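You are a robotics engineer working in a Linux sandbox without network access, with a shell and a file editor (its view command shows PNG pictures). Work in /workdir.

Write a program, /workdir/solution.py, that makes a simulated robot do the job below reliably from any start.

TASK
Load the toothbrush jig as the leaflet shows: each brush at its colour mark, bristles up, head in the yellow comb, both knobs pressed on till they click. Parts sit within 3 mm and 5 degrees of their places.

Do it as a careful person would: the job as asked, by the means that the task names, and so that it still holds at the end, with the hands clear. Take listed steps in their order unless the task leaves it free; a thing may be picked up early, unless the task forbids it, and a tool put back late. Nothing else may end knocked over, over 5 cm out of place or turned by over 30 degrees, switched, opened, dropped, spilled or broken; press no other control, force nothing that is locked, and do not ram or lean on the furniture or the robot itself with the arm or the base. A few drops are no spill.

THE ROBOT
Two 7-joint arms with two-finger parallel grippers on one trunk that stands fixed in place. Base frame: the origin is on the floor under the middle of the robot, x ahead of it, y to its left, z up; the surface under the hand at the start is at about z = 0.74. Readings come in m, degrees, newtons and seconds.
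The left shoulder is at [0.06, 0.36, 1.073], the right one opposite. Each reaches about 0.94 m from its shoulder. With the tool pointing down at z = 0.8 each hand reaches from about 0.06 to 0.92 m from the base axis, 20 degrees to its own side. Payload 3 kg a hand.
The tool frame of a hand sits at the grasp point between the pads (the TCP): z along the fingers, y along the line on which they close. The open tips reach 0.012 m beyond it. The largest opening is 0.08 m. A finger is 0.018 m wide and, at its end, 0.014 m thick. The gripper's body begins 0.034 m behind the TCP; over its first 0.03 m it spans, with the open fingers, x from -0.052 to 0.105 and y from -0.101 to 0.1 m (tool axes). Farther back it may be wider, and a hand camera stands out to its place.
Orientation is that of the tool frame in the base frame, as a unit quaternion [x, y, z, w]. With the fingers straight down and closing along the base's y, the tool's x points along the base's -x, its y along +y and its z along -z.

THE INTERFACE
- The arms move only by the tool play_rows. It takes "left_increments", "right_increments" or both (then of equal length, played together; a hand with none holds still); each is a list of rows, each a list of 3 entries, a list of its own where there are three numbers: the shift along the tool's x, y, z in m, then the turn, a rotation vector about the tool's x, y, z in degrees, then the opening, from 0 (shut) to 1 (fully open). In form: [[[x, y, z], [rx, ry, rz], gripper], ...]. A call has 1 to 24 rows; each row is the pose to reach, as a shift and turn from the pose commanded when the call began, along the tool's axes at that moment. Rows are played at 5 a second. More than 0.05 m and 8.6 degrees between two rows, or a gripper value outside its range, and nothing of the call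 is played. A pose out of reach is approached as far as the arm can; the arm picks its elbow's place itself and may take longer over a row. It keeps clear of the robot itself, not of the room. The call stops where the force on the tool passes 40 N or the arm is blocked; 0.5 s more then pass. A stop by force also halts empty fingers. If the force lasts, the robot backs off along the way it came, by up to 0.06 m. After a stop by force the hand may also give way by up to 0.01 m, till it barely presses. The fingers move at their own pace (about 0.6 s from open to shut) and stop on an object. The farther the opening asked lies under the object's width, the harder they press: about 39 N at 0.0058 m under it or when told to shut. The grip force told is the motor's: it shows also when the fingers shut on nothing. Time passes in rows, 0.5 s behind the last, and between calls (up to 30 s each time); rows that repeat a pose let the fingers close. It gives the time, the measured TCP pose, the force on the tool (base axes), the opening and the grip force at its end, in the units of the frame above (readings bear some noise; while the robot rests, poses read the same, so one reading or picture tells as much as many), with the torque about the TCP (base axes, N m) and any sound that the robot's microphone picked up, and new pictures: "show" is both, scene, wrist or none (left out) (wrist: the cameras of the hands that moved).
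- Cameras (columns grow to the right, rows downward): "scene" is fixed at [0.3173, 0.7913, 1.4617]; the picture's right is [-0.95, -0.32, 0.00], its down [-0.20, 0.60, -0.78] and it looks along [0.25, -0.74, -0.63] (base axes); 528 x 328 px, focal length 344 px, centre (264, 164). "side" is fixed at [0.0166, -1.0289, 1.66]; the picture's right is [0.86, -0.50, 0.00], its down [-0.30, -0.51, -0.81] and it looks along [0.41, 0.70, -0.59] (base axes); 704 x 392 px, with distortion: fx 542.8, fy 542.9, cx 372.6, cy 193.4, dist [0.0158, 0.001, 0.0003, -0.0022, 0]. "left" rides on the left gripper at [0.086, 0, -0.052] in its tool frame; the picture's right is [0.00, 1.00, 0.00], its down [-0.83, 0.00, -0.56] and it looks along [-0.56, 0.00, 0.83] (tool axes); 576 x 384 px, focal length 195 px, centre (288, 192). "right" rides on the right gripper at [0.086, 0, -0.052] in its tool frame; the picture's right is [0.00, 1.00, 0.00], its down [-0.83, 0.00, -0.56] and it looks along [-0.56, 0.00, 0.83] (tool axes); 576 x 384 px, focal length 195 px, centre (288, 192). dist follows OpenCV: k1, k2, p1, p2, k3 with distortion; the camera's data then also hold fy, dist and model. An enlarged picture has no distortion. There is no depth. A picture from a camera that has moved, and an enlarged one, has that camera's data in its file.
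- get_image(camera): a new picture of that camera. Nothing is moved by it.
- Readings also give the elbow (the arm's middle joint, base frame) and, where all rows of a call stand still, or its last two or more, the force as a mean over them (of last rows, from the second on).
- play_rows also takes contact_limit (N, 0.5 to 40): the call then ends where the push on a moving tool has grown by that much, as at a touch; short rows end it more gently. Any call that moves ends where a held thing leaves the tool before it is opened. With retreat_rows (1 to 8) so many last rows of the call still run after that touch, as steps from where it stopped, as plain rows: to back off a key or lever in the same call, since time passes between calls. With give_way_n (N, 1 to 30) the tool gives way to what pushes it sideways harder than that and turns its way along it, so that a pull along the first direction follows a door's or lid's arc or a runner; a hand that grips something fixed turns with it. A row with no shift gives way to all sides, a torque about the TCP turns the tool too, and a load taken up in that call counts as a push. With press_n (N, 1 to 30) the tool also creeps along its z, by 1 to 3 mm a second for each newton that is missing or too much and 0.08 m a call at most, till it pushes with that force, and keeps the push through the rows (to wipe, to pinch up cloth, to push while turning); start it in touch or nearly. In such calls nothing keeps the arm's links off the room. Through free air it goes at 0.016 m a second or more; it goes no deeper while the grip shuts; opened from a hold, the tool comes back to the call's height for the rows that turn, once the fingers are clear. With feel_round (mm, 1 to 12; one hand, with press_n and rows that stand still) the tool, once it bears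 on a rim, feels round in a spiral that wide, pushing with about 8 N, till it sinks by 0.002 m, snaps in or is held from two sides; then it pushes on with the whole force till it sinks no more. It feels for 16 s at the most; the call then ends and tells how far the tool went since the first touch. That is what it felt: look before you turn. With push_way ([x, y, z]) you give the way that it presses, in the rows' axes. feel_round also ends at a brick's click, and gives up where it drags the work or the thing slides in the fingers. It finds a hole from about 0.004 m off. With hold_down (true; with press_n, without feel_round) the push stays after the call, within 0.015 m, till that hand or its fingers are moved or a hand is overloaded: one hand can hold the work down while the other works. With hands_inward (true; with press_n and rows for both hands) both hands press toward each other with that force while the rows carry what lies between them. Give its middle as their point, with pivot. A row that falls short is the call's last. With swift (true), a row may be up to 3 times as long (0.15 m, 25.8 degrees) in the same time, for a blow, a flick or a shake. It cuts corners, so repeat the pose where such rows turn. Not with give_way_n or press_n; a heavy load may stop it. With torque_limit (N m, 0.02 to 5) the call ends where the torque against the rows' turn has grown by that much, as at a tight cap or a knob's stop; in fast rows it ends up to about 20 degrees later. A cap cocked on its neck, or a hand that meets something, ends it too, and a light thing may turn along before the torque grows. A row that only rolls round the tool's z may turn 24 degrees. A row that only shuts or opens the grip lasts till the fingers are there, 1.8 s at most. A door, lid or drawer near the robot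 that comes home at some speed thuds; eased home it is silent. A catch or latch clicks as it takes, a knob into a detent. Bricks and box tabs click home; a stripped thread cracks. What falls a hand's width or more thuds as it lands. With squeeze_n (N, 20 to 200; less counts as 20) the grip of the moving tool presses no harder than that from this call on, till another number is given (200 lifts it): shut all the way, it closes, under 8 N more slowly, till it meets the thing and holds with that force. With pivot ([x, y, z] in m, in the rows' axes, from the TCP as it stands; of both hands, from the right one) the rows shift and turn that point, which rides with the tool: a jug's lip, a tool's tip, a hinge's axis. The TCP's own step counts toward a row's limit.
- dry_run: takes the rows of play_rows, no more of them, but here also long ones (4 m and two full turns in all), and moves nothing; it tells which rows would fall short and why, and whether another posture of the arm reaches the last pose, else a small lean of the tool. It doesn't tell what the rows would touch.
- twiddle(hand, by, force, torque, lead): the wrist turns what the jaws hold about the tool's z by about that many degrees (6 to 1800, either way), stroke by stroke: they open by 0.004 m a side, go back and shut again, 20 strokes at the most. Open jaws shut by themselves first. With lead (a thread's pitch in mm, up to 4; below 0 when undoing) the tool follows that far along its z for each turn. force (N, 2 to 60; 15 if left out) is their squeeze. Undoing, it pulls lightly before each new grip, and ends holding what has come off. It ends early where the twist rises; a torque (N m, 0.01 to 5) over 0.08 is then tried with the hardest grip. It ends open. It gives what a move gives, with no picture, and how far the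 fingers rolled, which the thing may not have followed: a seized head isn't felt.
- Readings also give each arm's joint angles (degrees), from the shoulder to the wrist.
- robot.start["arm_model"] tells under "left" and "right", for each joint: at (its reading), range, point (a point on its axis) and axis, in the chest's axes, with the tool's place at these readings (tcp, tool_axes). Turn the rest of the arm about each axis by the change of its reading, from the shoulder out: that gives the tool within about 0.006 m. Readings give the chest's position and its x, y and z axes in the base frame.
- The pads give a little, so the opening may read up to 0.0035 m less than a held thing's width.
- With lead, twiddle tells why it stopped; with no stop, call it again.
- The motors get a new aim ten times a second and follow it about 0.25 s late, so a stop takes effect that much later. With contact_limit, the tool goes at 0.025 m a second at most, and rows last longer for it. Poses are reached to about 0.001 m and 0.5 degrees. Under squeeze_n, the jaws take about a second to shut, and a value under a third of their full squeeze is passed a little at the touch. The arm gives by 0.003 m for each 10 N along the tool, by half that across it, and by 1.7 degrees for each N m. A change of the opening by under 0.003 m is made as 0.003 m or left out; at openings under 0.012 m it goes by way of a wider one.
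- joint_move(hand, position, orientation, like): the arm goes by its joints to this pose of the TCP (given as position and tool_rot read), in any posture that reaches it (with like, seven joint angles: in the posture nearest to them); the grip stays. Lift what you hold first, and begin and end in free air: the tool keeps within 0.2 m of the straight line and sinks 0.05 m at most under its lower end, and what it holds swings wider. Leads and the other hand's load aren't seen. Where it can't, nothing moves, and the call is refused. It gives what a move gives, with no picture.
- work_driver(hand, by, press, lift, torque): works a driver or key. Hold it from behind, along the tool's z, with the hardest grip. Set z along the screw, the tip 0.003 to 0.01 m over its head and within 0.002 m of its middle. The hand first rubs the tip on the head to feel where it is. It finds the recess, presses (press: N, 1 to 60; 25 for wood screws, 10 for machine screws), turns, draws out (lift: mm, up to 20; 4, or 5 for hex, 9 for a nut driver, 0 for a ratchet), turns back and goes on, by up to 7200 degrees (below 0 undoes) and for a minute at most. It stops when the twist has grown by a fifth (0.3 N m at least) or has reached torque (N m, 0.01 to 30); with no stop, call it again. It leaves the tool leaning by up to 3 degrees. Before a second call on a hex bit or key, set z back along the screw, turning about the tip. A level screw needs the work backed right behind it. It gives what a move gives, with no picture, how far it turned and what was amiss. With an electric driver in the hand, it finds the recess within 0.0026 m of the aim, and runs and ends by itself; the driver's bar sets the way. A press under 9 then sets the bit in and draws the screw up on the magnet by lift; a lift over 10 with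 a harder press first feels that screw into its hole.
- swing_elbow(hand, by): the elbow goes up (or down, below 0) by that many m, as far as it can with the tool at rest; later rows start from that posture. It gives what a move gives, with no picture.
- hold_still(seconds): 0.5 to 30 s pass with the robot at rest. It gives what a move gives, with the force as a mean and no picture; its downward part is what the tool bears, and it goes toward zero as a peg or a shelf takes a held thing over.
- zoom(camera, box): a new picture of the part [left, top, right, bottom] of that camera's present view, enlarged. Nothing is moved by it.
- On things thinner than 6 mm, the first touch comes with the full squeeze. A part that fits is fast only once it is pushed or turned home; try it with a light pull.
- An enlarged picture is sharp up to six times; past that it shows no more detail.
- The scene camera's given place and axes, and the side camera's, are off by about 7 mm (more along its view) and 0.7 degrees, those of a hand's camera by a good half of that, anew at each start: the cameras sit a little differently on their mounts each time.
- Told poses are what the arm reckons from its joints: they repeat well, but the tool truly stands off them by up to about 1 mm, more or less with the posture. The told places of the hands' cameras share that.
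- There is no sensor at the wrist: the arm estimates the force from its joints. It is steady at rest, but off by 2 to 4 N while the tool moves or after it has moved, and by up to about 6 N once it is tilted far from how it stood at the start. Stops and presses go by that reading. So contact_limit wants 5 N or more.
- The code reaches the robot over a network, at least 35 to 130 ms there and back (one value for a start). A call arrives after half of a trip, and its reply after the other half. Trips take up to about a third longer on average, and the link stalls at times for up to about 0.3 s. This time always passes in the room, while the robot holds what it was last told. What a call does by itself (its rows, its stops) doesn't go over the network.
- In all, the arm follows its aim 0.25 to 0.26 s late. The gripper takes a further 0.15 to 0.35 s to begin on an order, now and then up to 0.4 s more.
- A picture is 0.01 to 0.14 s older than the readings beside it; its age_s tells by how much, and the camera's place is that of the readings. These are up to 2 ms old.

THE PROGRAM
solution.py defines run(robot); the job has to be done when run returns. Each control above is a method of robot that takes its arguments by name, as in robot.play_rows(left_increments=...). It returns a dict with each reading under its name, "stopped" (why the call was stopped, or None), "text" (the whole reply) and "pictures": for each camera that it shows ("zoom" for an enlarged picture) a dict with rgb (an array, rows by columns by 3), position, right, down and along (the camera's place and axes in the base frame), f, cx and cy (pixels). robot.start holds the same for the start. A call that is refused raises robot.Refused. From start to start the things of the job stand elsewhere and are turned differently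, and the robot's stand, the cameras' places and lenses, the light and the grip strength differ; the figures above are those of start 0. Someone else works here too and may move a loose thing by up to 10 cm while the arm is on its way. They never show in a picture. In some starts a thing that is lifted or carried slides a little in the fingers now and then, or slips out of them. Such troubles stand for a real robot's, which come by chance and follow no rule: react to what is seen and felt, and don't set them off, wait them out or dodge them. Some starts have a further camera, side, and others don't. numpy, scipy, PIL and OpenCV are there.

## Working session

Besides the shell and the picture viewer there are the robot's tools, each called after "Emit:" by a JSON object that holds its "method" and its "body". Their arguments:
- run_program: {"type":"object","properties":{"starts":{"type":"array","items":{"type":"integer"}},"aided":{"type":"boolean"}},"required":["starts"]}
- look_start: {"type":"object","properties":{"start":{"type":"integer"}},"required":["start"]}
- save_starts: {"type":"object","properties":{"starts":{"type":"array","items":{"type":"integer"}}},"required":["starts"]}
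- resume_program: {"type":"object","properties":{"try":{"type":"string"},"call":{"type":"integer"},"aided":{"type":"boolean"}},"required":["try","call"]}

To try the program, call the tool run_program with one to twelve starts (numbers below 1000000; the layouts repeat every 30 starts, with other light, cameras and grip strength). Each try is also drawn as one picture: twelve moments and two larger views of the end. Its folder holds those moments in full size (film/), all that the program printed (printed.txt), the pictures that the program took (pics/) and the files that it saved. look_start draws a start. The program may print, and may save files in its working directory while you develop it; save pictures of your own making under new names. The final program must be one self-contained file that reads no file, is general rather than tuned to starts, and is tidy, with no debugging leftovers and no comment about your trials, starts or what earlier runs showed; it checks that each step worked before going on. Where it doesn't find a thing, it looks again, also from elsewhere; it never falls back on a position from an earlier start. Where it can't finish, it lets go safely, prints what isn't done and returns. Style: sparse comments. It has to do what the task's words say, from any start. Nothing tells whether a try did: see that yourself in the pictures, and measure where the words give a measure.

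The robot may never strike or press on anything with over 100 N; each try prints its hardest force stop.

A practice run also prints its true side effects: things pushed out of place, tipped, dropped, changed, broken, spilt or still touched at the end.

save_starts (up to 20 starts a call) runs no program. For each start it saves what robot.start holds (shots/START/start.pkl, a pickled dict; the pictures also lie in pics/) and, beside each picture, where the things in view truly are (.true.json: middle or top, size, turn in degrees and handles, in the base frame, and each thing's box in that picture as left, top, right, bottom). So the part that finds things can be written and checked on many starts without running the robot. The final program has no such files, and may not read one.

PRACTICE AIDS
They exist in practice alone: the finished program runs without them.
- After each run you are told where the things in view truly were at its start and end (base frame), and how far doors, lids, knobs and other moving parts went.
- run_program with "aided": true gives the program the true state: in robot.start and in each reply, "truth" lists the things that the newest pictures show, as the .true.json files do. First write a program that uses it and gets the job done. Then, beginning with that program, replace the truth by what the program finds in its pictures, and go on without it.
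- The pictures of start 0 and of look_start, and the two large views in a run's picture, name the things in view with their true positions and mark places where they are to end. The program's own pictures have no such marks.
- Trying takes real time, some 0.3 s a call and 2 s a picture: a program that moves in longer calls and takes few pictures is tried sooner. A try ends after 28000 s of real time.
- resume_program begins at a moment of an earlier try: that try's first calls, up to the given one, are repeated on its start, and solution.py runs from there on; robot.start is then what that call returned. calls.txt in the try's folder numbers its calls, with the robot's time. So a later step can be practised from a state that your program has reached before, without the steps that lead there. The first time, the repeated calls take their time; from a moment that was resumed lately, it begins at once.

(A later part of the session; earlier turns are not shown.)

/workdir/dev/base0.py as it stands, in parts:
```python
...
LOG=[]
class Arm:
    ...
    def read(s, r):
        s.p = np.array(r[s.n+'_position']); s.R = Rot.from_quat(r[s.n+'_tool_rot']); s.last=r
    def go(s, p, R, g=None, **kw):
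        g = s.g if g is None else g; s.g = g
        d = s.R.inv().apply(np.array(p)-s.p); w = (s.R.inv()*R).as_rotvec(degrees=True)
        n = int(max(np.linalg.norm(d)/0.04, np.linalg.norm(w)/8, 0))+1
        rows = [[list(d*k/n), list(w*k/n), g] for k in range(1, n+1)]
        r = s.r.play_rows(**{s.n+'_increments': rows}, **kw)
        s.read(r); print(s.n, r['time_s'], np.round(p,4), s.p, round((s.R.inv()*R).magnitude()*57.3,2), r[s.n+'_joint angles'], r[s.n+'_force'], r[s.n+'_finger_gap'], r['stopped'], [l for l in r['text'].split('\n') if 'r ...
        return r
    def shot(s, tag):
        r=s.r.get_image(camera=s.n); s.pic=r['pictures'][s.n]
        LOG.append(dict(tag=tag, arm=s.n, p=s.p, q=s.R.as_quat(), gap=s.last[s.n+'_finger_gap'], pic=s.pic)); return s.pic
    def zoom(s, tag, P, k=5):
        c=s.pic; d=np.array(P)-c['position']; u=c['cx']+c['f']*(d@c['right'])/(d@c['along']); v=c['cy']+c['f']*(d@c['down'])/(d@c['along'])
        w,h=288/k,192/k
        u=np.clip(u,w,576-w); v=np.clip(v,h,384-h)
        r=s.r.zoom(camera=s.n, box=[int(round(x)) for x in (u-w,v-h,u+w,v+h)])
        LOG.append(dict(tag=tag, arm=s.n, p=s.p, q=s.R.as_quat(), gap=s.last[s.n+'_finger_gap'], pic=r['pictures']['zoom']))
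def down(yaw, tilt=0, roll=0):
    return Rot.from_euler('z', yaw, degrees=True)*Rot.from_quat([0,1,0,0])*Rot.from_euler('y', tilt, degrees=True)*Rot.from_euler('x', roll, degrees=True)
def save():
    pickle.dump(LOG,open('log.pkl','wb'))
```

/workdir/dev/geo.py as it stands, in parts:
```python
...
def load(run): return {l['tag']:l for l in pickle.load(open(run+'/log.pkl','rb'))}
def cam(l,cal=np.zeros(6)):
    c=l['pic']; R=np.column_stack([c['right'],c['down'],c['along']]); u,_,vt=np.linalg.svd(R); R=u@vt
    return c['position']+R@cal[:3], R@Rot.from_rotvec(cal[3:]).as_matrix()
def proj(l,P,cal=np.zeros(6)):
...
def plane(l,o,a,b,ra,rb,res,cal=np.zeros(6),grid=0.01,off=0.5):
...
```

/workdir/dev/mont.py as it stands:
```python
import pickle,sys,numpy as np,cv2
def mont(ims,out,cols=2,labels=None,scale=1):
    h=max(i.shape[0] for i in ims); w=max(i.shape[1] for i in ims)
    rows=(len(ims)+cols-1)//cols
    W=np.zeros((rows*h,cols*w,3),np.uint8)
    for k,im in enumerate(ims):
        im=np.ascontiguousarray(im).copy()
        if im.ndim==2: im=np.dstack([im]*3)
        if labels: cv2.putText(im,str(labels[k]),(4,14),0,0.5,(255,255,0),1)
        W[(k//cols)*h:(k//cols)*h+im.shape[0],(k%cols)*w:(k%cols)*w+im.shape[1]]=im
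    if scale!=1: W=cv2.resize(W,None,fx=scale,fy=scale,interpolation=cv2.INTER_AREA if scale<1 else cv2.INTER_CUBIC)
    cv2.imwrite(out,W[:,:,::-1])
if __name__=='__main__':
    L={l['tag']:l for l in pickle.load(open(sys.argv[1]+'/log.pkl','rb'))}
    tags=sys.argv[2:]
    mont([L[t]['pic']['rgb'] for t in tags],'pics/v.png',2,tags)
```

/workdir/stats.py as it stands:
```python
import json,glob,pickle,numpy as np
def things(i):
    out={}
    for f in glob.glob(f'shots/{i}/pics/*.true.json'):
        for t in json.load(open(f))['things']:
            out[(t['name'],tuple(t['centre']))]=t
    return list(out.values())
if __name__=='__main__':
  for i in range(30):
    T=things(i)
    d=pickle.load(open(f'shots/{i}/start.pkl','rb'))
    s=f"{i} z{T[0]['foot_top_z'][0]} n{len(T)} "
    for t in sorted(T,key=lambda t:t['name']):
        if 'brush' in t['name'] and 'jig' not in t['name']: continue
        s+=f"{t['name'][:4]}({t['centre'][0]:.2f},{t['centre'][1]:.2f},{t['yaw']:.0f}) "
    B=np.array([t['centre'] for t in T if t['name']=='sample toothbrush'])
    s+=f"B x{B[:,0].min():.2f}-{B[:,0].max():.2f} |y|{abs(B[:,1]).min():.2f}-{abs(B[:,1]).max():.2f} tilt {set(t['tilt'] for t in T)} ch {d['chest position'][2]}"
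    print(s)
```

```bash
cd /workdir; d=$(ls -d runs/* | tail -1); tail -n +33 $d/printed.txt | cut -c1-330; sed -n 12,18p $d/calls.txt | cut -c1-300
cat > /tmp/reach.py <<'EOF'
import sys; sys.path.insert(0,'/workdir')
from stats import things
import numpy as np
def ext(side,p,z):
    S=np.array([0.06,0.36*side,1.073]); v=p-0.207*z-S; al=v@z; pe=np.linalg.norm(v-al*z)-0.088
    return np.hypot(al,pe)
rows=[]
for i in range(30):
    for t in things(i):
        if 'leaflet' in t['name']: continue
        c=np.array(t['centre']); c[2]=0.753; y=np.radians(t['yaw']); a=np.array([np.cos(y),np.sin(y),0]); b=np.array([-a[1],a[0],0])
        e0=min(ext(s,c,np.array([0,0,-1.])) for s in (1,-1))
        if e0<0.712: continue
        off={'sample toothbrush':0.06,'neck comb':0.135,'keeper bar':0.15}[t['name']]
        def need(pitches,offs):
            for roll in range(0,50,2):
                for s in (1,-1):
                  for sg in (1,-1):
                    for pi in pitches:
                        for o in offs:
                            r=np.radians(roll*sg); q=np.radians(pi)
                            z=(np.array([0,0,-1.])*np.cos(r)+b*np.sin(r))*np.cos(q)+a*np.sin(q)
                            if ext(s,c+a*o,z)<0.714: return roll
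            return 99
        rows.append((t['name'],i,t['centre'][:2],t['yaw'],round(e0,3),need([0],[0]),need([-20,0,20],[0]),need([-35,0,35],[0]),need([-20,0,20],[-off,0,off]),need([-35,-20,0,20,35],[-off,0,off])))
for r in sorted(rows):
    if r[0][0]!='s' or r[6]>0: print(*r)
print(sum(r[0][0]=='s' for r in rows))
EOF
python3 /tmp/reach.py
```

```text
 hold 45.9 [-0.5  0.6 -8. ] [ 0.34 -0.23  0.  ] [1.3, -0.6, -0.7] [0.07, -0.1, 0.0]
 hold 48.5 [-0.5  0.6 -8. ] [ 0.34 -0.23  0.  ] [1.4, -1.0, -0.7] [0.09, -0.11, 0.02]
 corr 49.7 [-0.1  0.   0.3] [-0.23 -0.34  0.  ] [0.5, -1.1, 1.6] [0.14, -0.02, 0.11]
 corr 50.9 [ 0.3 -0.1  0.1] [0.   0.11 0.  ] [0.4, -0.4, 0.3] [-0.12, -0.02, -0.02]
 corr 52.1 [ 0.1 -0.1 -0.1] [0.   0.11 0.  ] [0.3, -0.5, 0.0] [-0.11, -0.04, -0.01]
 +.3mm 53.4 [ 0.5 -0.1 -0.1] [0.   0.11 0.  ] [0.4, -0.5, 0.1] [-0.11, -0.02, -0.03]
 +.3mm 54.6 [-0.3 -0.4 -0.2] [0.   0.11 0.  ] [0.1, -0.8, 0.3] [-0.06, -0.11, 0.09]
 +.3mm 55.8 [ 0.  -0.3 -0.3] [0.   0.11 0.  ] [0.2, -0.6, 0.5] [-0.08, -0.08, 0.09]
 +.15deg 57.0 [ 0.  -0.3 -0.3] [-0.    0.11  0.15] [0.2, -0.8, 0.5] [-0.06, -0.08, 0.07]
 +.15deg 58.2 [ 0.  -0.3 -0.3] [-0.    0.11  0.3 ] [-0.1, -0.7, 0.2] [-0.08, -0.1, 0.11]
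 +.15deg 59.5 [-0.4  0.1 -0.5] [-0.    0.11 -0.01] [-0.4, -0.4, 0.6] [-0.09, -0.2, -0.06]
 down 60.7 [ 0.   0.  -0.6] [-0.    0.11 -0.01] [0.6, 0.3, -0.4] [-0.12, -0.29, -0.06]
 up 61.9 [ 0.1 -0.1 -0.7] [-0.    0.11 -0.01] [-0.3, 0.4, -0.3] [-0.06, -0.15, -0.07]
{'stopped': None, 'text': 'left hand would fall short: row 2 (row 2: the arm is stretched; short by 0.057 m and 0.0 degrees; no clear posture reaches the last pose from here)', 'left hand would fall short': 'row 2 (row 2: the arm is stretched; short by 0.057 m and 0.0 degrees; no clear posture reaches the last pose from here)', 
12 17.6 s play_rows
13 18.8 s play_rows
14 19.9 s play_rows
15 21.1 s play_rows
16 22.3 s play_rows
17 23.4 s hold_still
18 24.6 s hold_still
keeper bar 0 [0.877, -0.05] -90.0 0.794 38 30 32 12 12
keeper bar 1 [0.879, -0.061] -90.0 0.792 36 30 30 12 12
keeper bar 2 [0.869, 0.026] -90.0 0.795 40 32 32 10 10
keeper bar 3 [0.879, 0.16] -89.0 0.763 18 16 16 8 8
keeper bar 4 [0.885, 0.148] -86.0 0.772 24 18 18 8 8
keeper bar 5 [0.881, -0.07] -85.0 0.791 34 30 34 18 16
keeper bar 6 [0.873, 0.055] -93.0 0.788 32 28 30 14 14
keeper bar 7 [0.877, -0.05] -90.0 0.794 38 30 32 12 12
keeper bar 8 [0.876, 0.076] -89.0 0.784 30 24 24 10 10
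keeper bar 9 [0.879, 0.084] -92.0 0.784 30 26 28 14 14
keeper bar 10 [0.881, -0.081] -93.0 0.787 32 26 26 8 8
keeper bar 11 [0.88, 0.145] 94.0 0.768 22 16 16 6 6
keeper bar 12 [0.873, 0.165] -93.0 0.757 16 14 16 10 10
keeper bar 13 [0.871, 0.035] -91.0 0.794 38 30 32 12 12
keeper bar 14 [0.864, 0.182] -90.0 0.744 10 8 10 4 4
keeper bar 15 [0.868, 0.051] -89.0 0.785 32 24 24 8 8
keeper bar 16 [0.877, -0.05] -90.0 0.794 38 30 32 12 12
keeper bar 17 [0.869, 0.049] -91.0 0.787 32 26 26 10 10
keeper bar 19 [0.869, -0.067] -89.0 0.781 28 22 22 10 10
keeper bar 20 [0.873, -0.033] -92.0 0.796 42 32 32 8 8
keeper bar 21 [0.885, 0.085] -90.0 0.79 34 28 30 14 14
keeper bar 22 [0.88, 0.081] -87.0 0.786 32 24 24 8 8
keeper bar 23 [0.882, -0.169] 93.0 0.764 18 18 18 14 14
keeper bar 24 [0.877, 0.05] -90.0 0.794 38 30 32 12 12
keeper bar 25 [0.895, 0.095] -89.0 0.796 40 34 36 16 16
keeper bar 26 [0.867, 0.031] -89.0 0.792 36 28 28 8 8
keeper bar 27 [0.877, -0.124] -90.0 0.771 22 18 20 10 10
keeper bar 28 [0.878, 0.097] -91.0 0.779 26 22 24 12 12
keeper bar 29 [0.877, 0.05] -90.0 0.794 38 30 32 12 12
neck comb 0 [0.804, 0.033] 92.0 0.733 8 0 0 0 0
neck comb 2 [0.817, -0.002] 96.0 0.758 16 8 2 0 0
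neck comb 3 [0.815, 0.105] -92.0 0.718 2 0 0 0 0
neck comb 4 [0.836, 0.13] -89.0 0.73 6 2 0 0 0
neck comb 5 [0.804, -0.014] -88.0 0.741 10 4 0 0 0
neck comb 6 [0.818, 0.027] -93.0 0.748 14 6 6 0 0
neck comb 7 [0.805, -0.053] -92.0 0.727 6 0 0 0 0
neck comb 8 [0.815, 0.032] 85.0 0.744 12 6 4 0 0
neck comb 9 [0.811, 0.017] -91.0 0.746 12 6 2 0 0
neck comb 10 [0.814, -0.086] -97.0 0.723 4 0 0 0 0
neck comb 11 [0.814, -0.004] -90.0 0.754 16 8 4 0 0
neck comb 12 [0.811, 0.018] -90.0 0.746 12 4 2 0 0
neck comb 13 [0.824, -0.02] -90.0 0.757 16 10 6 0 0
neck comb 15 [0.8, -0.055] -88.0 0.721 4 0 0 0 0
neck comb 16 [0.823, -0.016] -93.0 0.757 18 8 4 0 0
neck comb 17 [0.824, 0.006] -89.0 0.762 20 12 8 0 0
neck comb 18 [0.877, -0.013] -87.0 0.808 99 99 99 14 14
neck comb 19 [0.816, -0.024] -92.0 0.748 14 4 2 0 0
neck comb 20 [0.806, -0.029] -86.0 0.737 8 2 0 0 0
neck comb 22 [0.822, 0.004] -84.0 0.761 20 10 4 0 0
neck comb 23 [0.831, 0.006] -91.0 0.769 22 14 12 0 0
neck comb 24 [0.81, 0.02] -92.0 0.744 12 4 2 0 0
neck comb 25 [0.801, 0.04] -90.0 0.728 6 0 0 0 0
neck comb 26 [0.817, 0.088] -91.0 0.725 4 0 0 0 0
neck comb 27 [0.827, -0.054] 88.0 0.746 12 6 2 0 0
neck comb 28 [0.825, 0.121] -90.0 0.722 4 0 0 0 0
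neck comb 29 [0.819, 0.072] -95.0 0.733 8 2 2 0 0
sample toothbrush 2 [0.915, -0.27] -114.0 0.78 30 18 14 6 2
sample toothbrush 3 [0.864, -0.209] -61.0 0.739 10 4 2 0 0
sample toothbrush 4 [0.842, -0.172] -84.0 0.725 4 4 4 2 2
sample toothbrush 8 [0.938, -0.301] -17.0 0.8 99 99 22 0 0
sample toothbrush 9 [0.941, 0.334] 151.0 0.801 99 99 26 0 0
sample toothbrush 15 [0.924, -0.227] -42.0 0.794 99 28 20 6 0
sample toothbrush 18 [0.892, 0.25] 36.0 0.76 26 4 0 0 0
sample toothbrush 22 [0.904, -0.267] -86.0 0.769 20 20 20 20 20
sample toothbrush 24 [0.945, 0.402] -130.0 0.806 99 99 99 10 0
sample toothbrush 28 [0.936, -0.255] -145.0 0.802 99 99 30 0 0
24
```

```bash
cd /workdir; cat dev/base0.py > solution.py; cat >> solution.py <<'EOF'
def run(robot):
    L = Arm(robot,'left'); R=Arm(robot,'right')
    L.go([0.50,0.12,0.97],down(0),0.25)
    R.go([0.50,-0.30,1.03],down(90,0),1.0)
    R.go([0.50,-0.20,1.0],down(90,-40),1.0)
    for y in (0,-90,-180):
        L.go([0.50,0.12,0.97],down(y),0.25); L.read(robot.hold_still(seconds=0.8))
        R.shot(f'h{y}'); R.zoom(f'hz{y}',L.p+[0,0,0.06],2); LOG[-1]['other']=(L.p,L.R.as_quat())
        R.zoom(f'hf{y}',L.p+[0,0,0.015],6); LOG[-1]['other']=(L.p,L.R.as_quat())
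    save()
EOF
```

```text
(no output)
```

Emit:
{"method": "run_program", "body": {"starts": [0], "aided": true}}

```text
start 0: the program ran to its end; ended at 19 s after 18 calls; force stops 0; side effects: none; picture: runs/009_start0/film.png
truly, at the start (base frame, m): handle comb middle [0.387, -0.007, 0.753], turned -99.0 degrees; neck comb middle [0.804, 0.033, 0.753], turned 92.0 degrees; sample toothbrush middle [0.458, 0.307, 0.749], turned 116.0 degrees; sample toothbrush middle [0.477, -0.406, 0.749], turned -124.0 degrees; sample toothbrush middle [0.676, 0.297, 0.749], turned 94.0 degrees; sample toothbrush middle [0.596, -0.355, 0.749], turned 112.0 degrees; sample toothbrush middle [0.89, 0.305, 0.749], turned 14.0 degrees; sample toothbrush middle [0.713, -0.412, 0.749], turned -89.0 degrees; sample toothbrush middle [0.619, 0.36, 0.749], turned 94.0 degrees; sample toothbrush middle [0.841, -0.359, 0.749], turned 147.0 degrees; sample toothbrush middle [0.679, -0.346, 0.749], turned 92.0 degrees; sample toothbrush middle [0.752, 0.312, 0.749], turned -85.0 degrees; keeper bar middle [0.877, -0.05, 0.745], turned -90.0 degrees; push knob middle [0.565, 0.241, 0.749], turned 42.0 degrees; push knob middle [0.414, -0.242, 0.749], turned -73.0 degrees
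truly, at the end (base frame, m): handle comb middle [0.387, -0.007, 0.753], turned -99.0 degrees; neck comb middle [0.804, 0.033, 0.753], turned 92.0 degrees; sample toothbrush middle [0.458, 0.307, 0.749], turned 116.0 degrees; sample toothbrush middle [0.477, -0.406, 0.749], turned -124.0 degrees; sample toothbrush middle [0.676, 0.297, 0.749], turned 94.0 degrees; sample toothbrush middle [0.596, -0.355, 0.749], turned 112.0 degrees; sample toothbrush middle [0.89, 0.305, 0.749], turned 14.0 degrees; sample toothbrush middle [0.713, -0.412, 0.749], turned -89.0 degrees; sample toothbrush middle [0.619, 0.36, 0.749], turned 94.0 degrees; sample toothbrush middle [0.841, -0.359, 0.749], turned 147.0 degrees; sample toothbrush middle [0.679, -0.346, 0.749], turned 92.0 degrees; sample toothbrush middle [0.752, 0.312, 0.749], turned -85.0 degrees; keeper bar middle [0.877, -0.05, 0.745], turned -90.0 degrees; push knob middle [0.565, 0.241, 0.749], turned 42.0 degrees; push knob middle [0.414, -0.242, 0.749], turned -73.0 degrees
left 1.7 [0.5  0.12 0.97] [0.5003 0.1202 0.9698] 0.16 [21.1, 0.1, 7.5, 134.7, 0.0, 45.3, 28.6] [0.9, 0.1, 0.8] 0.02 None []
right 4.7 [ 0.5  -0.3   1.03] [ 0.4996 -0.2999  1.0303] 0.11 [16.4, -15.0, -8.4, 141.4, -2.8, 53.6, -80.0] [-0.6, -1.5, 0.9] 0.08 None []
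right 6.5 [ 0.5 -0.2  1. ] [ 0.5005 -0.2003  1.0001] 0.55 [28.5, -8.8, -18.9, 143.6, 51.4, 49.7, -116.4] [-2.3, 0.8, 0.1] 0.08 None []
left 7.4 [0.5  0.12 0.97] [0.5003 0.1202 0.9699] 0.16 [21.1, 0.1, 7.5, 134.7, 0.0, 45.3, 28.6] [0.6, -0.6, -0.3] 0.02 None []
left 12.3 [0.5  0.12 0.97] [0.4996 0.1197 0.9703] 0.47 [20.7, -0.2, 7.9, 135.0, 0.1, 45.0, -61.8] [1.1, -0.1, 0.1] 0.02 None []
left 17.1 [0.5  0.12 0.97] [0.5001 0.1196 0.9701] 0.16 [20.4, 0.0, 8.3, 134.7, -0.1, 45.3, -151.4] [1.0, 1.1, 0.3] 0.02 None []
```

```bash
cd /workdir; python3 - <<'EOF'
import sys,glob; sys.path.insert(0,'/workdir/dev')
from geo import *
L=load(sorted(glob.glob('runs/*'))[-1])
ims=[]
for t,ax in (('hz0',0),('hz-90',1),('hz-180',0)):
    p,q=L[t]['other']; R=Rot.from_quat(q).as_matrix()
    ims.append(plane(L[t],p,R[:,ax],R[:,2],(-0.13,0.13),(-0.16,0.02),0.0005,grid=0.02))
t='hf-90'; p,q=L[t]['other']; R=Rot.from_quat(q).as_matrix()
ims.append(plane(L[t],p,R[:,1],R[:,2],(-0.05,0.05),(-0.05,0.02),0.0002,grid=0.005))
mont(ims,'pics/v.png',2)
EOF
```

```text
(no output)
```

View /workdir/pics/v.png

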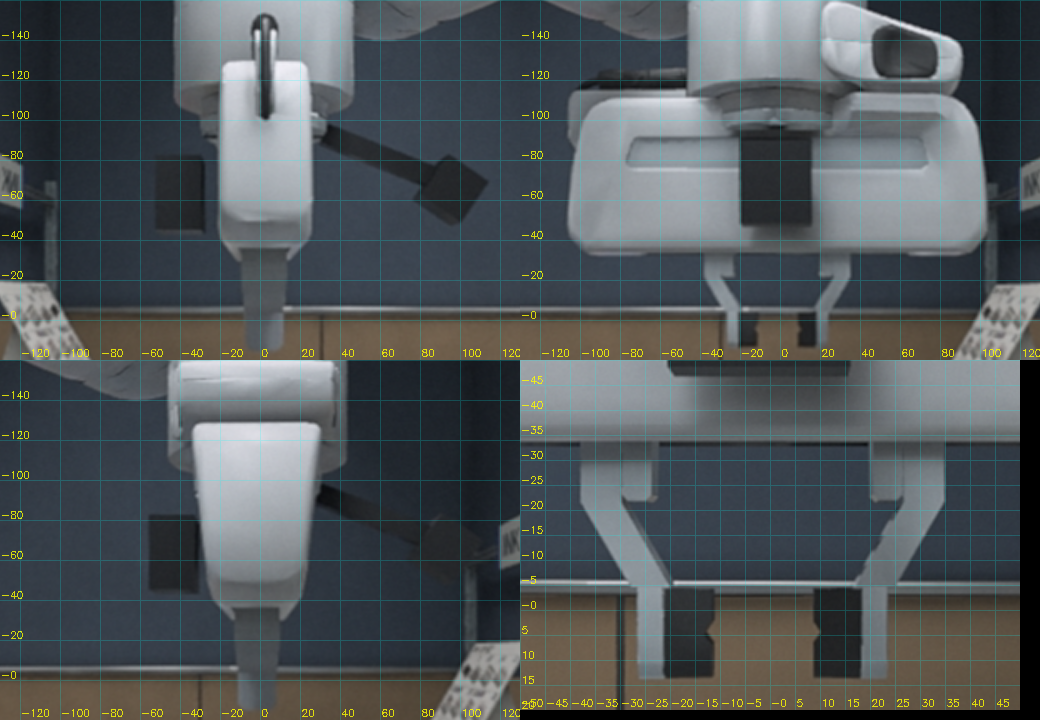

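```bash
cd /workdir; python3 - <<'EOF'
import sys,glob; sys.path.insert(0,'/workdir/dev')
from geo import *
X,Y,Z=np.eye(3)
ims=[];lab=[]
for i in range(30):
    d=pickle.load(open(f'shots/{i}/start.pkl','rb'))
    side='left' if i%2 else 'right'
    l={'pic':d['pictures'][side]}
    y0=0.15 if side=='left' else -0.1
    ims.append(plane(l,[0,0,0.748],Y,X,(y0-0.38,y0+0.38),(0.38,1.0),0.003,grid=0)); lab.append(f'{i}{side[0]}')
mont(ims,'pics/v.png',6,lab)
EOF
```

```text
(no output)
```

View /workdir/pics/v.png

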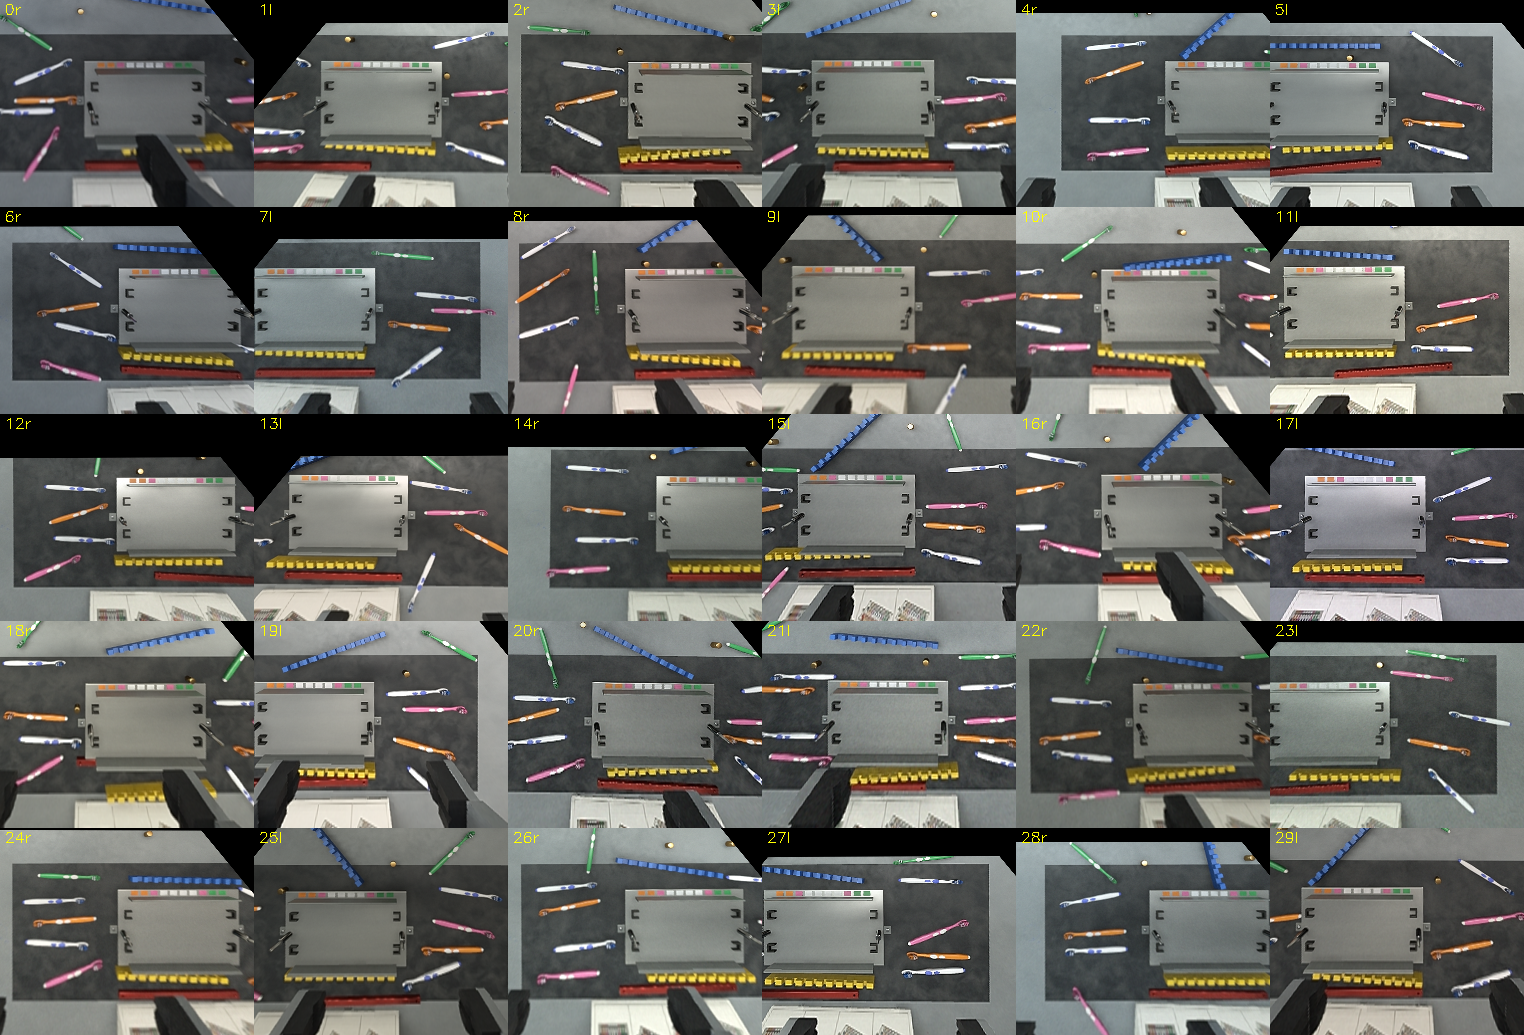

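```bash
cd /workdir; cat > dev/p1_geometry.py <<'EOF'
"""Loads the toothbrush jig: two combs, ten brushes, the keeper bar and two knobs.

Everything is measured with the hand cameras. Lengths are in m, angles in degrees.
Poses are 4 x 4 matrices in the base frame. A part's own frame sits in the middle of
its underside, with x along its length (towards the head of a brush).
"""
import itertools

import cv2
import numpy as np
from scipy.optimize import least_squares
from scipy.spatial.transform import Rotation

MM = 0.001
inv = np.linalg.inv
norm = np.linalg.norm


class Trouble(Exception):
    """A step did not work; the parts have to be looked at again."""


# ---------------------------------------------------------------- geometry

def pose(x=0.0, y=0.0, z=0.0, yaw=0.0, pitch=0.0, roll=0.0):
    T = np.eye(4)
    if yaw or pitch or roll:
        T[:3, :3] = Rotation.from_euler("ZYX", [yaw, pitch, roll], degrees=True).as_matrix()
    T[:3, 3] = x, y, z
    return T


def twist(v):
    """The pose for a shift and a rotation vector in radians."""
    T = np.eye(4)
    T[:3, :3] = cv2.Rodrigues(np.array(v[3:6], float))[0]
    T[:3, 3] = v[:3]
    return T


def apply(T, points):
    return np.asarray(points) @ T[:3, :3].T + T[:3, 3]


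def raised(T, height):
    return pose(z=height) @ T


def angles(T):
    """Yaw, pitch and roll."""
    return np.degrees([np.arctan2(T[1, 0], T[0, 0]), -np.arcsin(np.clip(T[2, 0], -1, 1)),
                       np.arctan2(T[2, 1], T[2, 2])])


def wrap(angle, middle=0.0):
    return (angle - middle + 180) % 360 - 180 + middle


def block(x, y, z):
    """The corners of a box, from its ranges in mm."""
    return np.array(list(itertools.product(x, y, z)), float) * MM


def disc(x, y, z, rx, ry=None, n=16):
    a = np.arange(n) * 2 * np.pi / n
    return np.column_stack([x + rx * np.cos(a), y + (ry or rx) * np.sin(a), np.full(n, z)]) * MM


def spans(low, high, n):
    cuts = np.linspace(low, high, n + 1)
    return list(zip(cuts, cuts[1:]))


class Boxes:
    """Oriented boxes that stand in the way of the hand or of the view."""

    def __init__(self, placed):
        items = [(inv(T), piece.min(0), piece.max(0)) for T, pieces in placed for piece in pieces]
        self.items = [(T, (low + high) / 2, (high - low) / 2) for T, low, high in items]

    def clearance(self, points):
        """The signed distance of each point from the nearest box."""
        least = np.full(points.shape[:-1], 1.0)
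        for T, middle, half in self.items:
            d = np.abs(apply(T, points) - middle) - half
            least = np.minimum(least, norm(np.maximum(d, 0), axis=-1) + np.minimum(d.max(-1), 0))
        return least

    def hide(self, eye, points, margin=0.0):
        """Which points the boxes hide from the eye."""
        hidden = np.zeros(len(points), bool)
        for T, middle, half in self.items:
            start = apply(T, eye) - middle
            ray = apply(T, points) - middle - start + 1e-12
            a, b = (-half - margin - start) / ray, (half + margin - start) / ray
            near, far = np.minimum(a, b).max(1), np.maximum(a, b).min(1)
            hidden |= (near < far) & (near > 0) & (far < 1)
        return hidden


EOF
cat > dev/p2_shapes.py <<'EOF'
# ---------------------------------------------------------------- shapes
# An outline is a list of (shade, convex pieces); the shade is what sets it off in a picture.

PLATE = 10 * MM
PITCH = 29
SLOTS = [PITCH * (4.5 - i) for i in range(10)]
MARK_X, BRUSH_X, POST_X, POST_Y = -104.5, 6.5, 10.5, 167
COMB_X = {"blue": -42.5, "yellow": 57.5}
COMB_FLOOR, SOCKET_TOP, SHOULDER, PIN_TOP = 16, 6, 28.5, 52.5


def socket(x, side):
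    return [block((x - 12.6, x + 12.6), (156.6 * side, 161.6 * side), (0, SOCKET_TOP))] + [
        block((x + 7.6 * s, x + 12.6 * s), (140 * side, 156.6 * side), (0, SOCKET_TOP)) for s in (1, -1)]


def mark(y):
    return block((MARK_X - 7, MARK_X + 7), (y - 10.5, y + 10.5), (0,))


SOCKETS = [piece for x in COMB_X.values() for side in (1, -1) for piece in socket(x, side)]
WALLS = [block(x, (-143, 143), (0, 22)) for x in ((-96, -90), (103, 109))]
POSTS = [block((POST_X - r, POST_X + r), (y - r, y + r), (0, top))
         for y in (POST_Y, -POST_Y) for r, top in ((7.5, SHOULDER), (3, PIN_TOP))]
BASE = [block((-113, 113), (-179, 179), (-10, 0)), block((-3, 23), (-201, 201), (-10, -3))]
JIG_OUTLINE = [("dark", SOCKETS),
               ("light", [block(x, y, (0,)) for x in spans(-113, 113, 4) for y in spans(-179, 179, 6)])]


def comb_pieces(slot):
    pieces = [block(x, (-7, 7), (0, COMB_FLOOR)) for x in spans(-156, 156, 12)]
    sides = [-156] + [y + s * slot / 2 for y in SLOTS[::-1] for s in (-1, 1)] + [156]
    for a, b in zip(sides[::2], sides[1::2]):
        pieces.append(np.vstack([block((a, b), (-7, 7), (COMB_FLOOR, 22)),
                                 block((a + 1.6, b - 1.6), (-7, 7), (26,))]))
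    return pieces


def brush_pieces():
    sections = [(-89, 4.9, 8.6), (-75, 6.3, 10.2), (-50, 7.0, 11.0), (-25, 6.6, 11.0), (-5, 6.1, 11.0),
                (12, 6.2, 11.0), (27, 4.7, 9.3), (42, 3.4, 7.2), (55, 3.2, 6.2), (66, 5.2, 5.5),
                (76, 6.2, 5.3), (87, 5.0, 5.2), (93.5, 1.8, 4.5)]
    a = np.radians(np.arange(15, 360, 30))
    rings = [np.column_stack([np.full(12, x), 1.035 * w * np.cos(a), h / 2 * (1 + 1.035 * np.sin(a))]) * MM
             for x, w, h in sections]
    return [np.vstack(pair) for pair in zip(rings, rings[1:])]


BRUSH_BODY = brush_pieces()
BRUSH_PADS = [disc(-8.5, 0, 10.6, 9.5, 4.0), disc(16, 0, 10.0, 11, 5.6)]
BRUSH_CAP = np.vstack([BRUSH_BODY[0][:12], block((-94.3,), (-2, 2), (2.5, 5.5))])
BRISTLES = block((66, 90), (-5, 5), (5, 17))


class Kind:
    def __init__(self, colour, outline, solid, width):
        self.colour, self.outline, self.solid, self.width = colour, outline, solid, width * MM
        self.half = max(piece[:, 0].max() for piece in solid)
        self.top = max(piece[:, 2].max() for piece in solid)


def brush_kind(colour):
    body, accent = ("light", "blue") if colour == "white" else (colour, "not " + colour)
    outline = [(body, BRUSH_BODY), (accent, BRUSH_PADS)] + [(accent, [BRUSH_CAP])] * (colour == "white")
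    solid = [block((-94, 30), (-7, 7), (0, 11)), block((30, 62), (-4.5, 4.5), (0, 9)),
             block((62, 94), (-6.5, 6.5), (0, 18))]
    return Kind(colour, outline, solid, 13)


BRUSHES = {colour: brush_kind(colour) for colour in ("green", "pink", "orange", "white")}
COMBS = {colour: Kind(colour, [(colour, comb_pieces(slot))], [block((-156, 156), (-7, 7), (0, 26))], 14)
         for colour, slot in (("yellow", 9.0), ("blue", 15.6))}
BAR = Kind("red", [("red", [block(x, (-9, 9), (0, 10)) for x in spans(-178, 178, 12)])],
           [block((-178, 178), (-9, 9), (0, 10))], 18)
KNOB = Kind("brass", [("brass", [np.vstack([disc(0, 0, z, r, n=24) for z, r in ((0, 9), (16.5, 9), (18, 7.7))])])],
            [block((-9, 9), (-9, 9), (0, 18))], 18)


def finger_pieces(gap):
    """Both fingers in the tool frame."""
    h = gap / MM / 2
    steps = (((-9, 9), 0, 14.5, (-5, 12)), ((-10, 10), 7, 20, (-13, -5)), ((-10.5, 10.5), 10, 26, (-34, -13)))
    return [block(x, (s * (h + a), s * (h + b)), z) for s in (1, -1) for x, a, b, z in steps]


PALM = [block((-24, 24), (-102, 102), (-60, -34))]
HAND_BODY = PALM + [block((-32, 32), (-103, 103), (-125, -60)), block((-53, -24), (-19, 19), (-82, -41)),
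                    block((72, 108), (-15, 15), (-82, -42))]


EOF
cat > dev/p3_vision.py <<'EOF'
# ---------------------------------------------------------------- vision

HUES = {"red": (0, 14), "orange": (27, 12), "brass": (38, 14), "yellow": (51, 11),
        "green": (135, 35), "blue": (226, 28), "pink": (328, 20)}


class View:
    """A picture of a hand camera."""

    def __init__(self, picture, hand):
        self.hand, self.tool, self.gap = hand, hand.tool.copy(), hand.gap
        self.rgb = picture["rgb"]
        self.f, self.centre = picture["f"], np.array([picture["cx"], picture["cy"]]) - 0.5
        self.size = np.array(self.rgb.shape[1::-1])
        self.told = pose(*picture["position"])
        u, _, vt = np.linalg.svd(np.column_stack([picture[k] for k in ("right", "down", "along")]))
        self.told[:3, :3] = u @ vt
        self.shades = {}

    @property
    def frame(self):
        return self.told @ self.hand.mount

    def project(self, points, frame=None):
        """Pixels and depths."""
        frame = self.frame if frame is None else frame
        p = (points - frame[:3, 3]) @ frame[:3, :3]
        return self.centre + self.f * p[..., :2] / np.maximum(p[..., 2:], 1e-4), p[..., 2]

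    def shows(self, points, obstacles=None, border=2):
        pixels, depth = self.project(points)
        seen = (depth > 0.02) & ((pixels > border) & (pixels < self.size - 1 - border)).all(-1)
        eye = self.frame[:3, 3]
        own = Boxes([(self.tool, finger_pieces(self.gap) + PALM)])
        seen[seen] = ~own.hide(eye, points[seen], self.hand.doubt)
        if obstacles is not None:
            seen[seen] = ~obstacles.hide(eye, points[seen], 0.5 * MM)
        return seen

    def shade(self, name):
        """How strongly each pixel shows a colour, or how light or dark it is."""
        if name not in self.shades:
            rgb = cv2.GaussianBlur(self.rgb.astype(np.float32), (0, 0), 0.6) * self.hand.gains
            if name.startswith("not "):
                value = -self.shade(name[4:])
            elif name in ("light", "dark"):
                value = np.sqrt(rgb.mean(2) / 255) * (1.5 if name == "light" else -1.5)
            else:
                hue, width = HUES[name]
                off = np.abs(wrap(cv2.cvtColor(rgb, cv2.COLOR_RGB2HSV)[..., 0], hue) - hue)
                value = np.ptp(rgb, axis=2) / (rgb.max(2) + 15) * np.clip(2 - off / width * 1.25, 0, 1)
            self.shades[name] = value.astype(np.float32)
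        return self.shades[name]

    def sample(self, name, pixels):
        pixels = pixels.astype(np.float32)
        return cv2.remap(self.shade(name), pixels[..., 0], pixels[..., 1], cv2.INTER_LINEAR,
                         borderMode=cv2.BORDER_REPLICATE)

    def silhouette(self, T, pieces):
        """Points on the outline of the pieces, in their frame, and its outward normals in the picture."""
        covered = np.zeros(self.rgb.shape[:2], np.uint8)
        points, normals = [np.zeros((0, 3))], [np.zeros((0, 2))]
        camera = inv(T) @ self.frame
        for piece in pieces:
            pixels, depth = self.project(piece, camera)
            if depth.min() < 0.012 or (pixels.max(0) < 0).any() or (pixels.min(0) > self.size).any():
                continue
            hull = cv2.convexHull(pixels.astype(np.float32), returnPoints=False)[:, 0]
            cv2.fillConvexPoly(covered, np.round(pixels[hull] * 8).astype(np.int32), 1, shift=3)
            for a, b in zip(hull, np.roll(hull, -1)):
                step = pixels[b] - pixels[a]
                length = norm(step)
                if length > 1:
                    n = int(np.clip(length / 5, 1, 12))
                    points.append(piece[a] + np.outer((np.arange(n) + 0.5) / n, piece[b] - piece[a]))
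                    normals.append(np.tile([step[1] / length, -step[0] / length], (n, 1)))
        points, normals = np.vstack(points), np.vstack(normals)
        outside = self.project(points, camera)[0] + 2 * normals
        u, v = np.clip(np.round(outside), 0, self.size - 1).astype(int).T
        free = covered[v, u] == 0
        return points[free], normals[free]

    def edges(self, T, outline, reach, obstacles=None):
        """Pairs the outline with the edges within reach of it."""
        found = []
        for shade, pieces in outline:
            points, normals = self.silhouette(T, pieces)
            seen = self.shows(apply(T, points), obstacles, 4)
            points, normals = points[seen], normals[seen]
            if not len(points):
                continue
            pixels, depth = self.project(apply(T, points))
            span = np.maximum(reach * self.f / depth, 2.5)
            steps = np.linspace(-1, 1, 25)
            line = pixels[:, None] + normals[:, None] * (span[:, None] * steps)[..., None]
            width = normals[:, None] * np.maximum(span / 10, 1.2)[:, None, None]
            aside = normals[:, None, ::-1] * [1, -1]
            drop = sum(self.sample(shade, line - width + k * aside) - self.sample(shade, line + width + k * aside)
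                       for k in (-1, 0, 1)) / 3
            best = np.clip((drop * (1 - 0.4 * steps ** 2)).argmax(1), 1, 23)
            before, peak, after = (drop[np.arange(len(best)), best + k] for k in (-1, 0, 1))
            fine = np.clip((before - after) / (2 * np.minimum(before - 2 * peak + after, -1e-6)), -1, 1)
            place = (pixels * normals).sum(1) + span * (steps[best] + fine / 12)
            found.append((points, normals, place, depth / self.f, np.clip((peak - 0.03) / 0.09, 0, 1)))
        return Edges(self, found)


class Edges:
    def __init__(self, view, found):
        self.view = view
        empty = (np.zeros((0, 3)), np.zeros((0, 2)), np.zeros(0), np.zeros(0), np.zeros(0))
        self.points, self.normals, self.place, self.pixel, self.strength = (
            np.concatenate(column) for column in zip(empty, *found))

    def misses(self, T, frame=None):
        """How far the outline at T lies from its edges."""
        pixels = self.view.project(apply(T, self.points), frame)[0]
        return ((pixels * self.normals).sum(1) - self.place) * self.pixel

    def residuals(self, T, reach, frame=None):
        noise = np.hypot(0.25 * reach, 0.4 * self.pixel)
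        miss = self.misses(T, frame) / noise
        return np.sign(miss) * np.sqrt(np.log1p(miss ** 2) * self.strength)

    def agreeing(self, T):
        return (np.abs(self.misses(T)) < 0.7 * MM + 0.6 * self.pixel) & (self.strength > 0.3)


FLAT, ROUND, FREE, UPRIGHT = (0, 1, 5), (0, 1), (0, 1, 2, 3, 4, 5), (0, 1, 2, 4, 5)


def fit(outline, T, views, freedom=FLAT, obstacles=None, reaches=(5, 2.5, 1.2)):
    """Moves an outline onto its edges; gives the pose and the share of the outline that agrees."""
    def moved(x):
        v = np.zeros(6)
        v[list(freedom)] = x * MM
        v[3:] *= 10
        return T @ twist(v)

    for reach in np.array(reaches) * MM:
        found = [view.edges(T, outline, reach, obstacles) for view in views]
        if sum(e.strength.sum() for e in found) < 10:
            return T, 0.0
        T = moved(least_squares(lambda x: np.concatenate([e.residuals(moved(x), reach) for e in found] + [x * 0.2]),
                                np.zeros(len(freedom)), diff_step=1e-3, xtol=1e-3, ftol=1e-4, max_nfev=15).x)
    return T, np.concatenate([e.agreeing(T) for e in found]).mean()


EOF
cat > dev/off.py <<'EOF'
"""offline helpers"""
import sys,glob,pickle,types,time,json
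sys.path.insert(0,'/workdir/dev'); sys.path.insert(0,'/workdir')
from mont import mont
src=''.join(open(f).read() for f in sorted(glob.glob('/workdir/dev/p[0-9]*.py')))
exec(compile(src,'/tmp/all.py','exec'),globals()); open('/tmp/all.py','w').write(src)
np.set_printoptions(precision=3,suppress=True,linewidth=170)
def fake(mount=None,gains=None):
    return types.SimpleNamespace(mount=np.eye(4) if mount is None else mount,gains=np.ones(3,np.float32) if gains is None else gains,doubt=0.004,tool=np.eye(4),gap=0.08)
def mkview(l,hand):
    T=np.eye(4); T[:3,:3]=Rotation.from_quat(l['q']).as_matrix(); T[:3,3]=l['p']
    hand.tool=T; hand.gap=l['gap']; v=View(l['pic'],hand); v.tag=l.get('tag'); return v
def draw(view,outline,T,obstacles=None,reach=0.0012,k=1,im=None):
    if im is None: im=cv2.resize(view.rgb,None,fx=k,fy=k,interpolation=cv2.INTER_CUBIC)
    e=view.edges(T,outline,reach,obstacles); px=view.project(apply(T,e.points))[0]; ok=e.agreeing(T)
    for p,o in zip(px,ok): cv2.circle(im,tuple(np.round(((p+0.5)*k-0.5)*8).astype(int)),6,(0,255,0) if o else (255,0,255),-1,shift=3)
    return im
EOF
cat > dev/cal2.py <<'EOF'
from off import *
import geo
h=fake(twist(np.load('/workdir/dev/cal0.npy')))
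V=[mkview(l,h) for r in ('006','007') for t,l in geo.load(f'/workdir/runs/{r}_start0').items() if (t.startswith('jig') or (r=='007' and t[0] in 'abcdefk' and not t.startswith('fing'))) ]
J=pose(0.677,-0.0508,0.7495)
marks=['green','green','pink',0,0,0,0,'pink','orange','orange']
O=JIG_OUTLINE+[(c,[mark(y)]) for c,y in zip(marks,SLOTS) if c]
obs=Boxes([(J,WALLS+POSTS)])
ims=[draw(v,O,J,obs) for v in V if v.tag in('jig0','jig4','as1','bs2','cs2','ew')]
mont(ims,'/workdir/pics/v.png',2)
EOF
cd dev; python3 cal2.py
```

```text
(no output)
```

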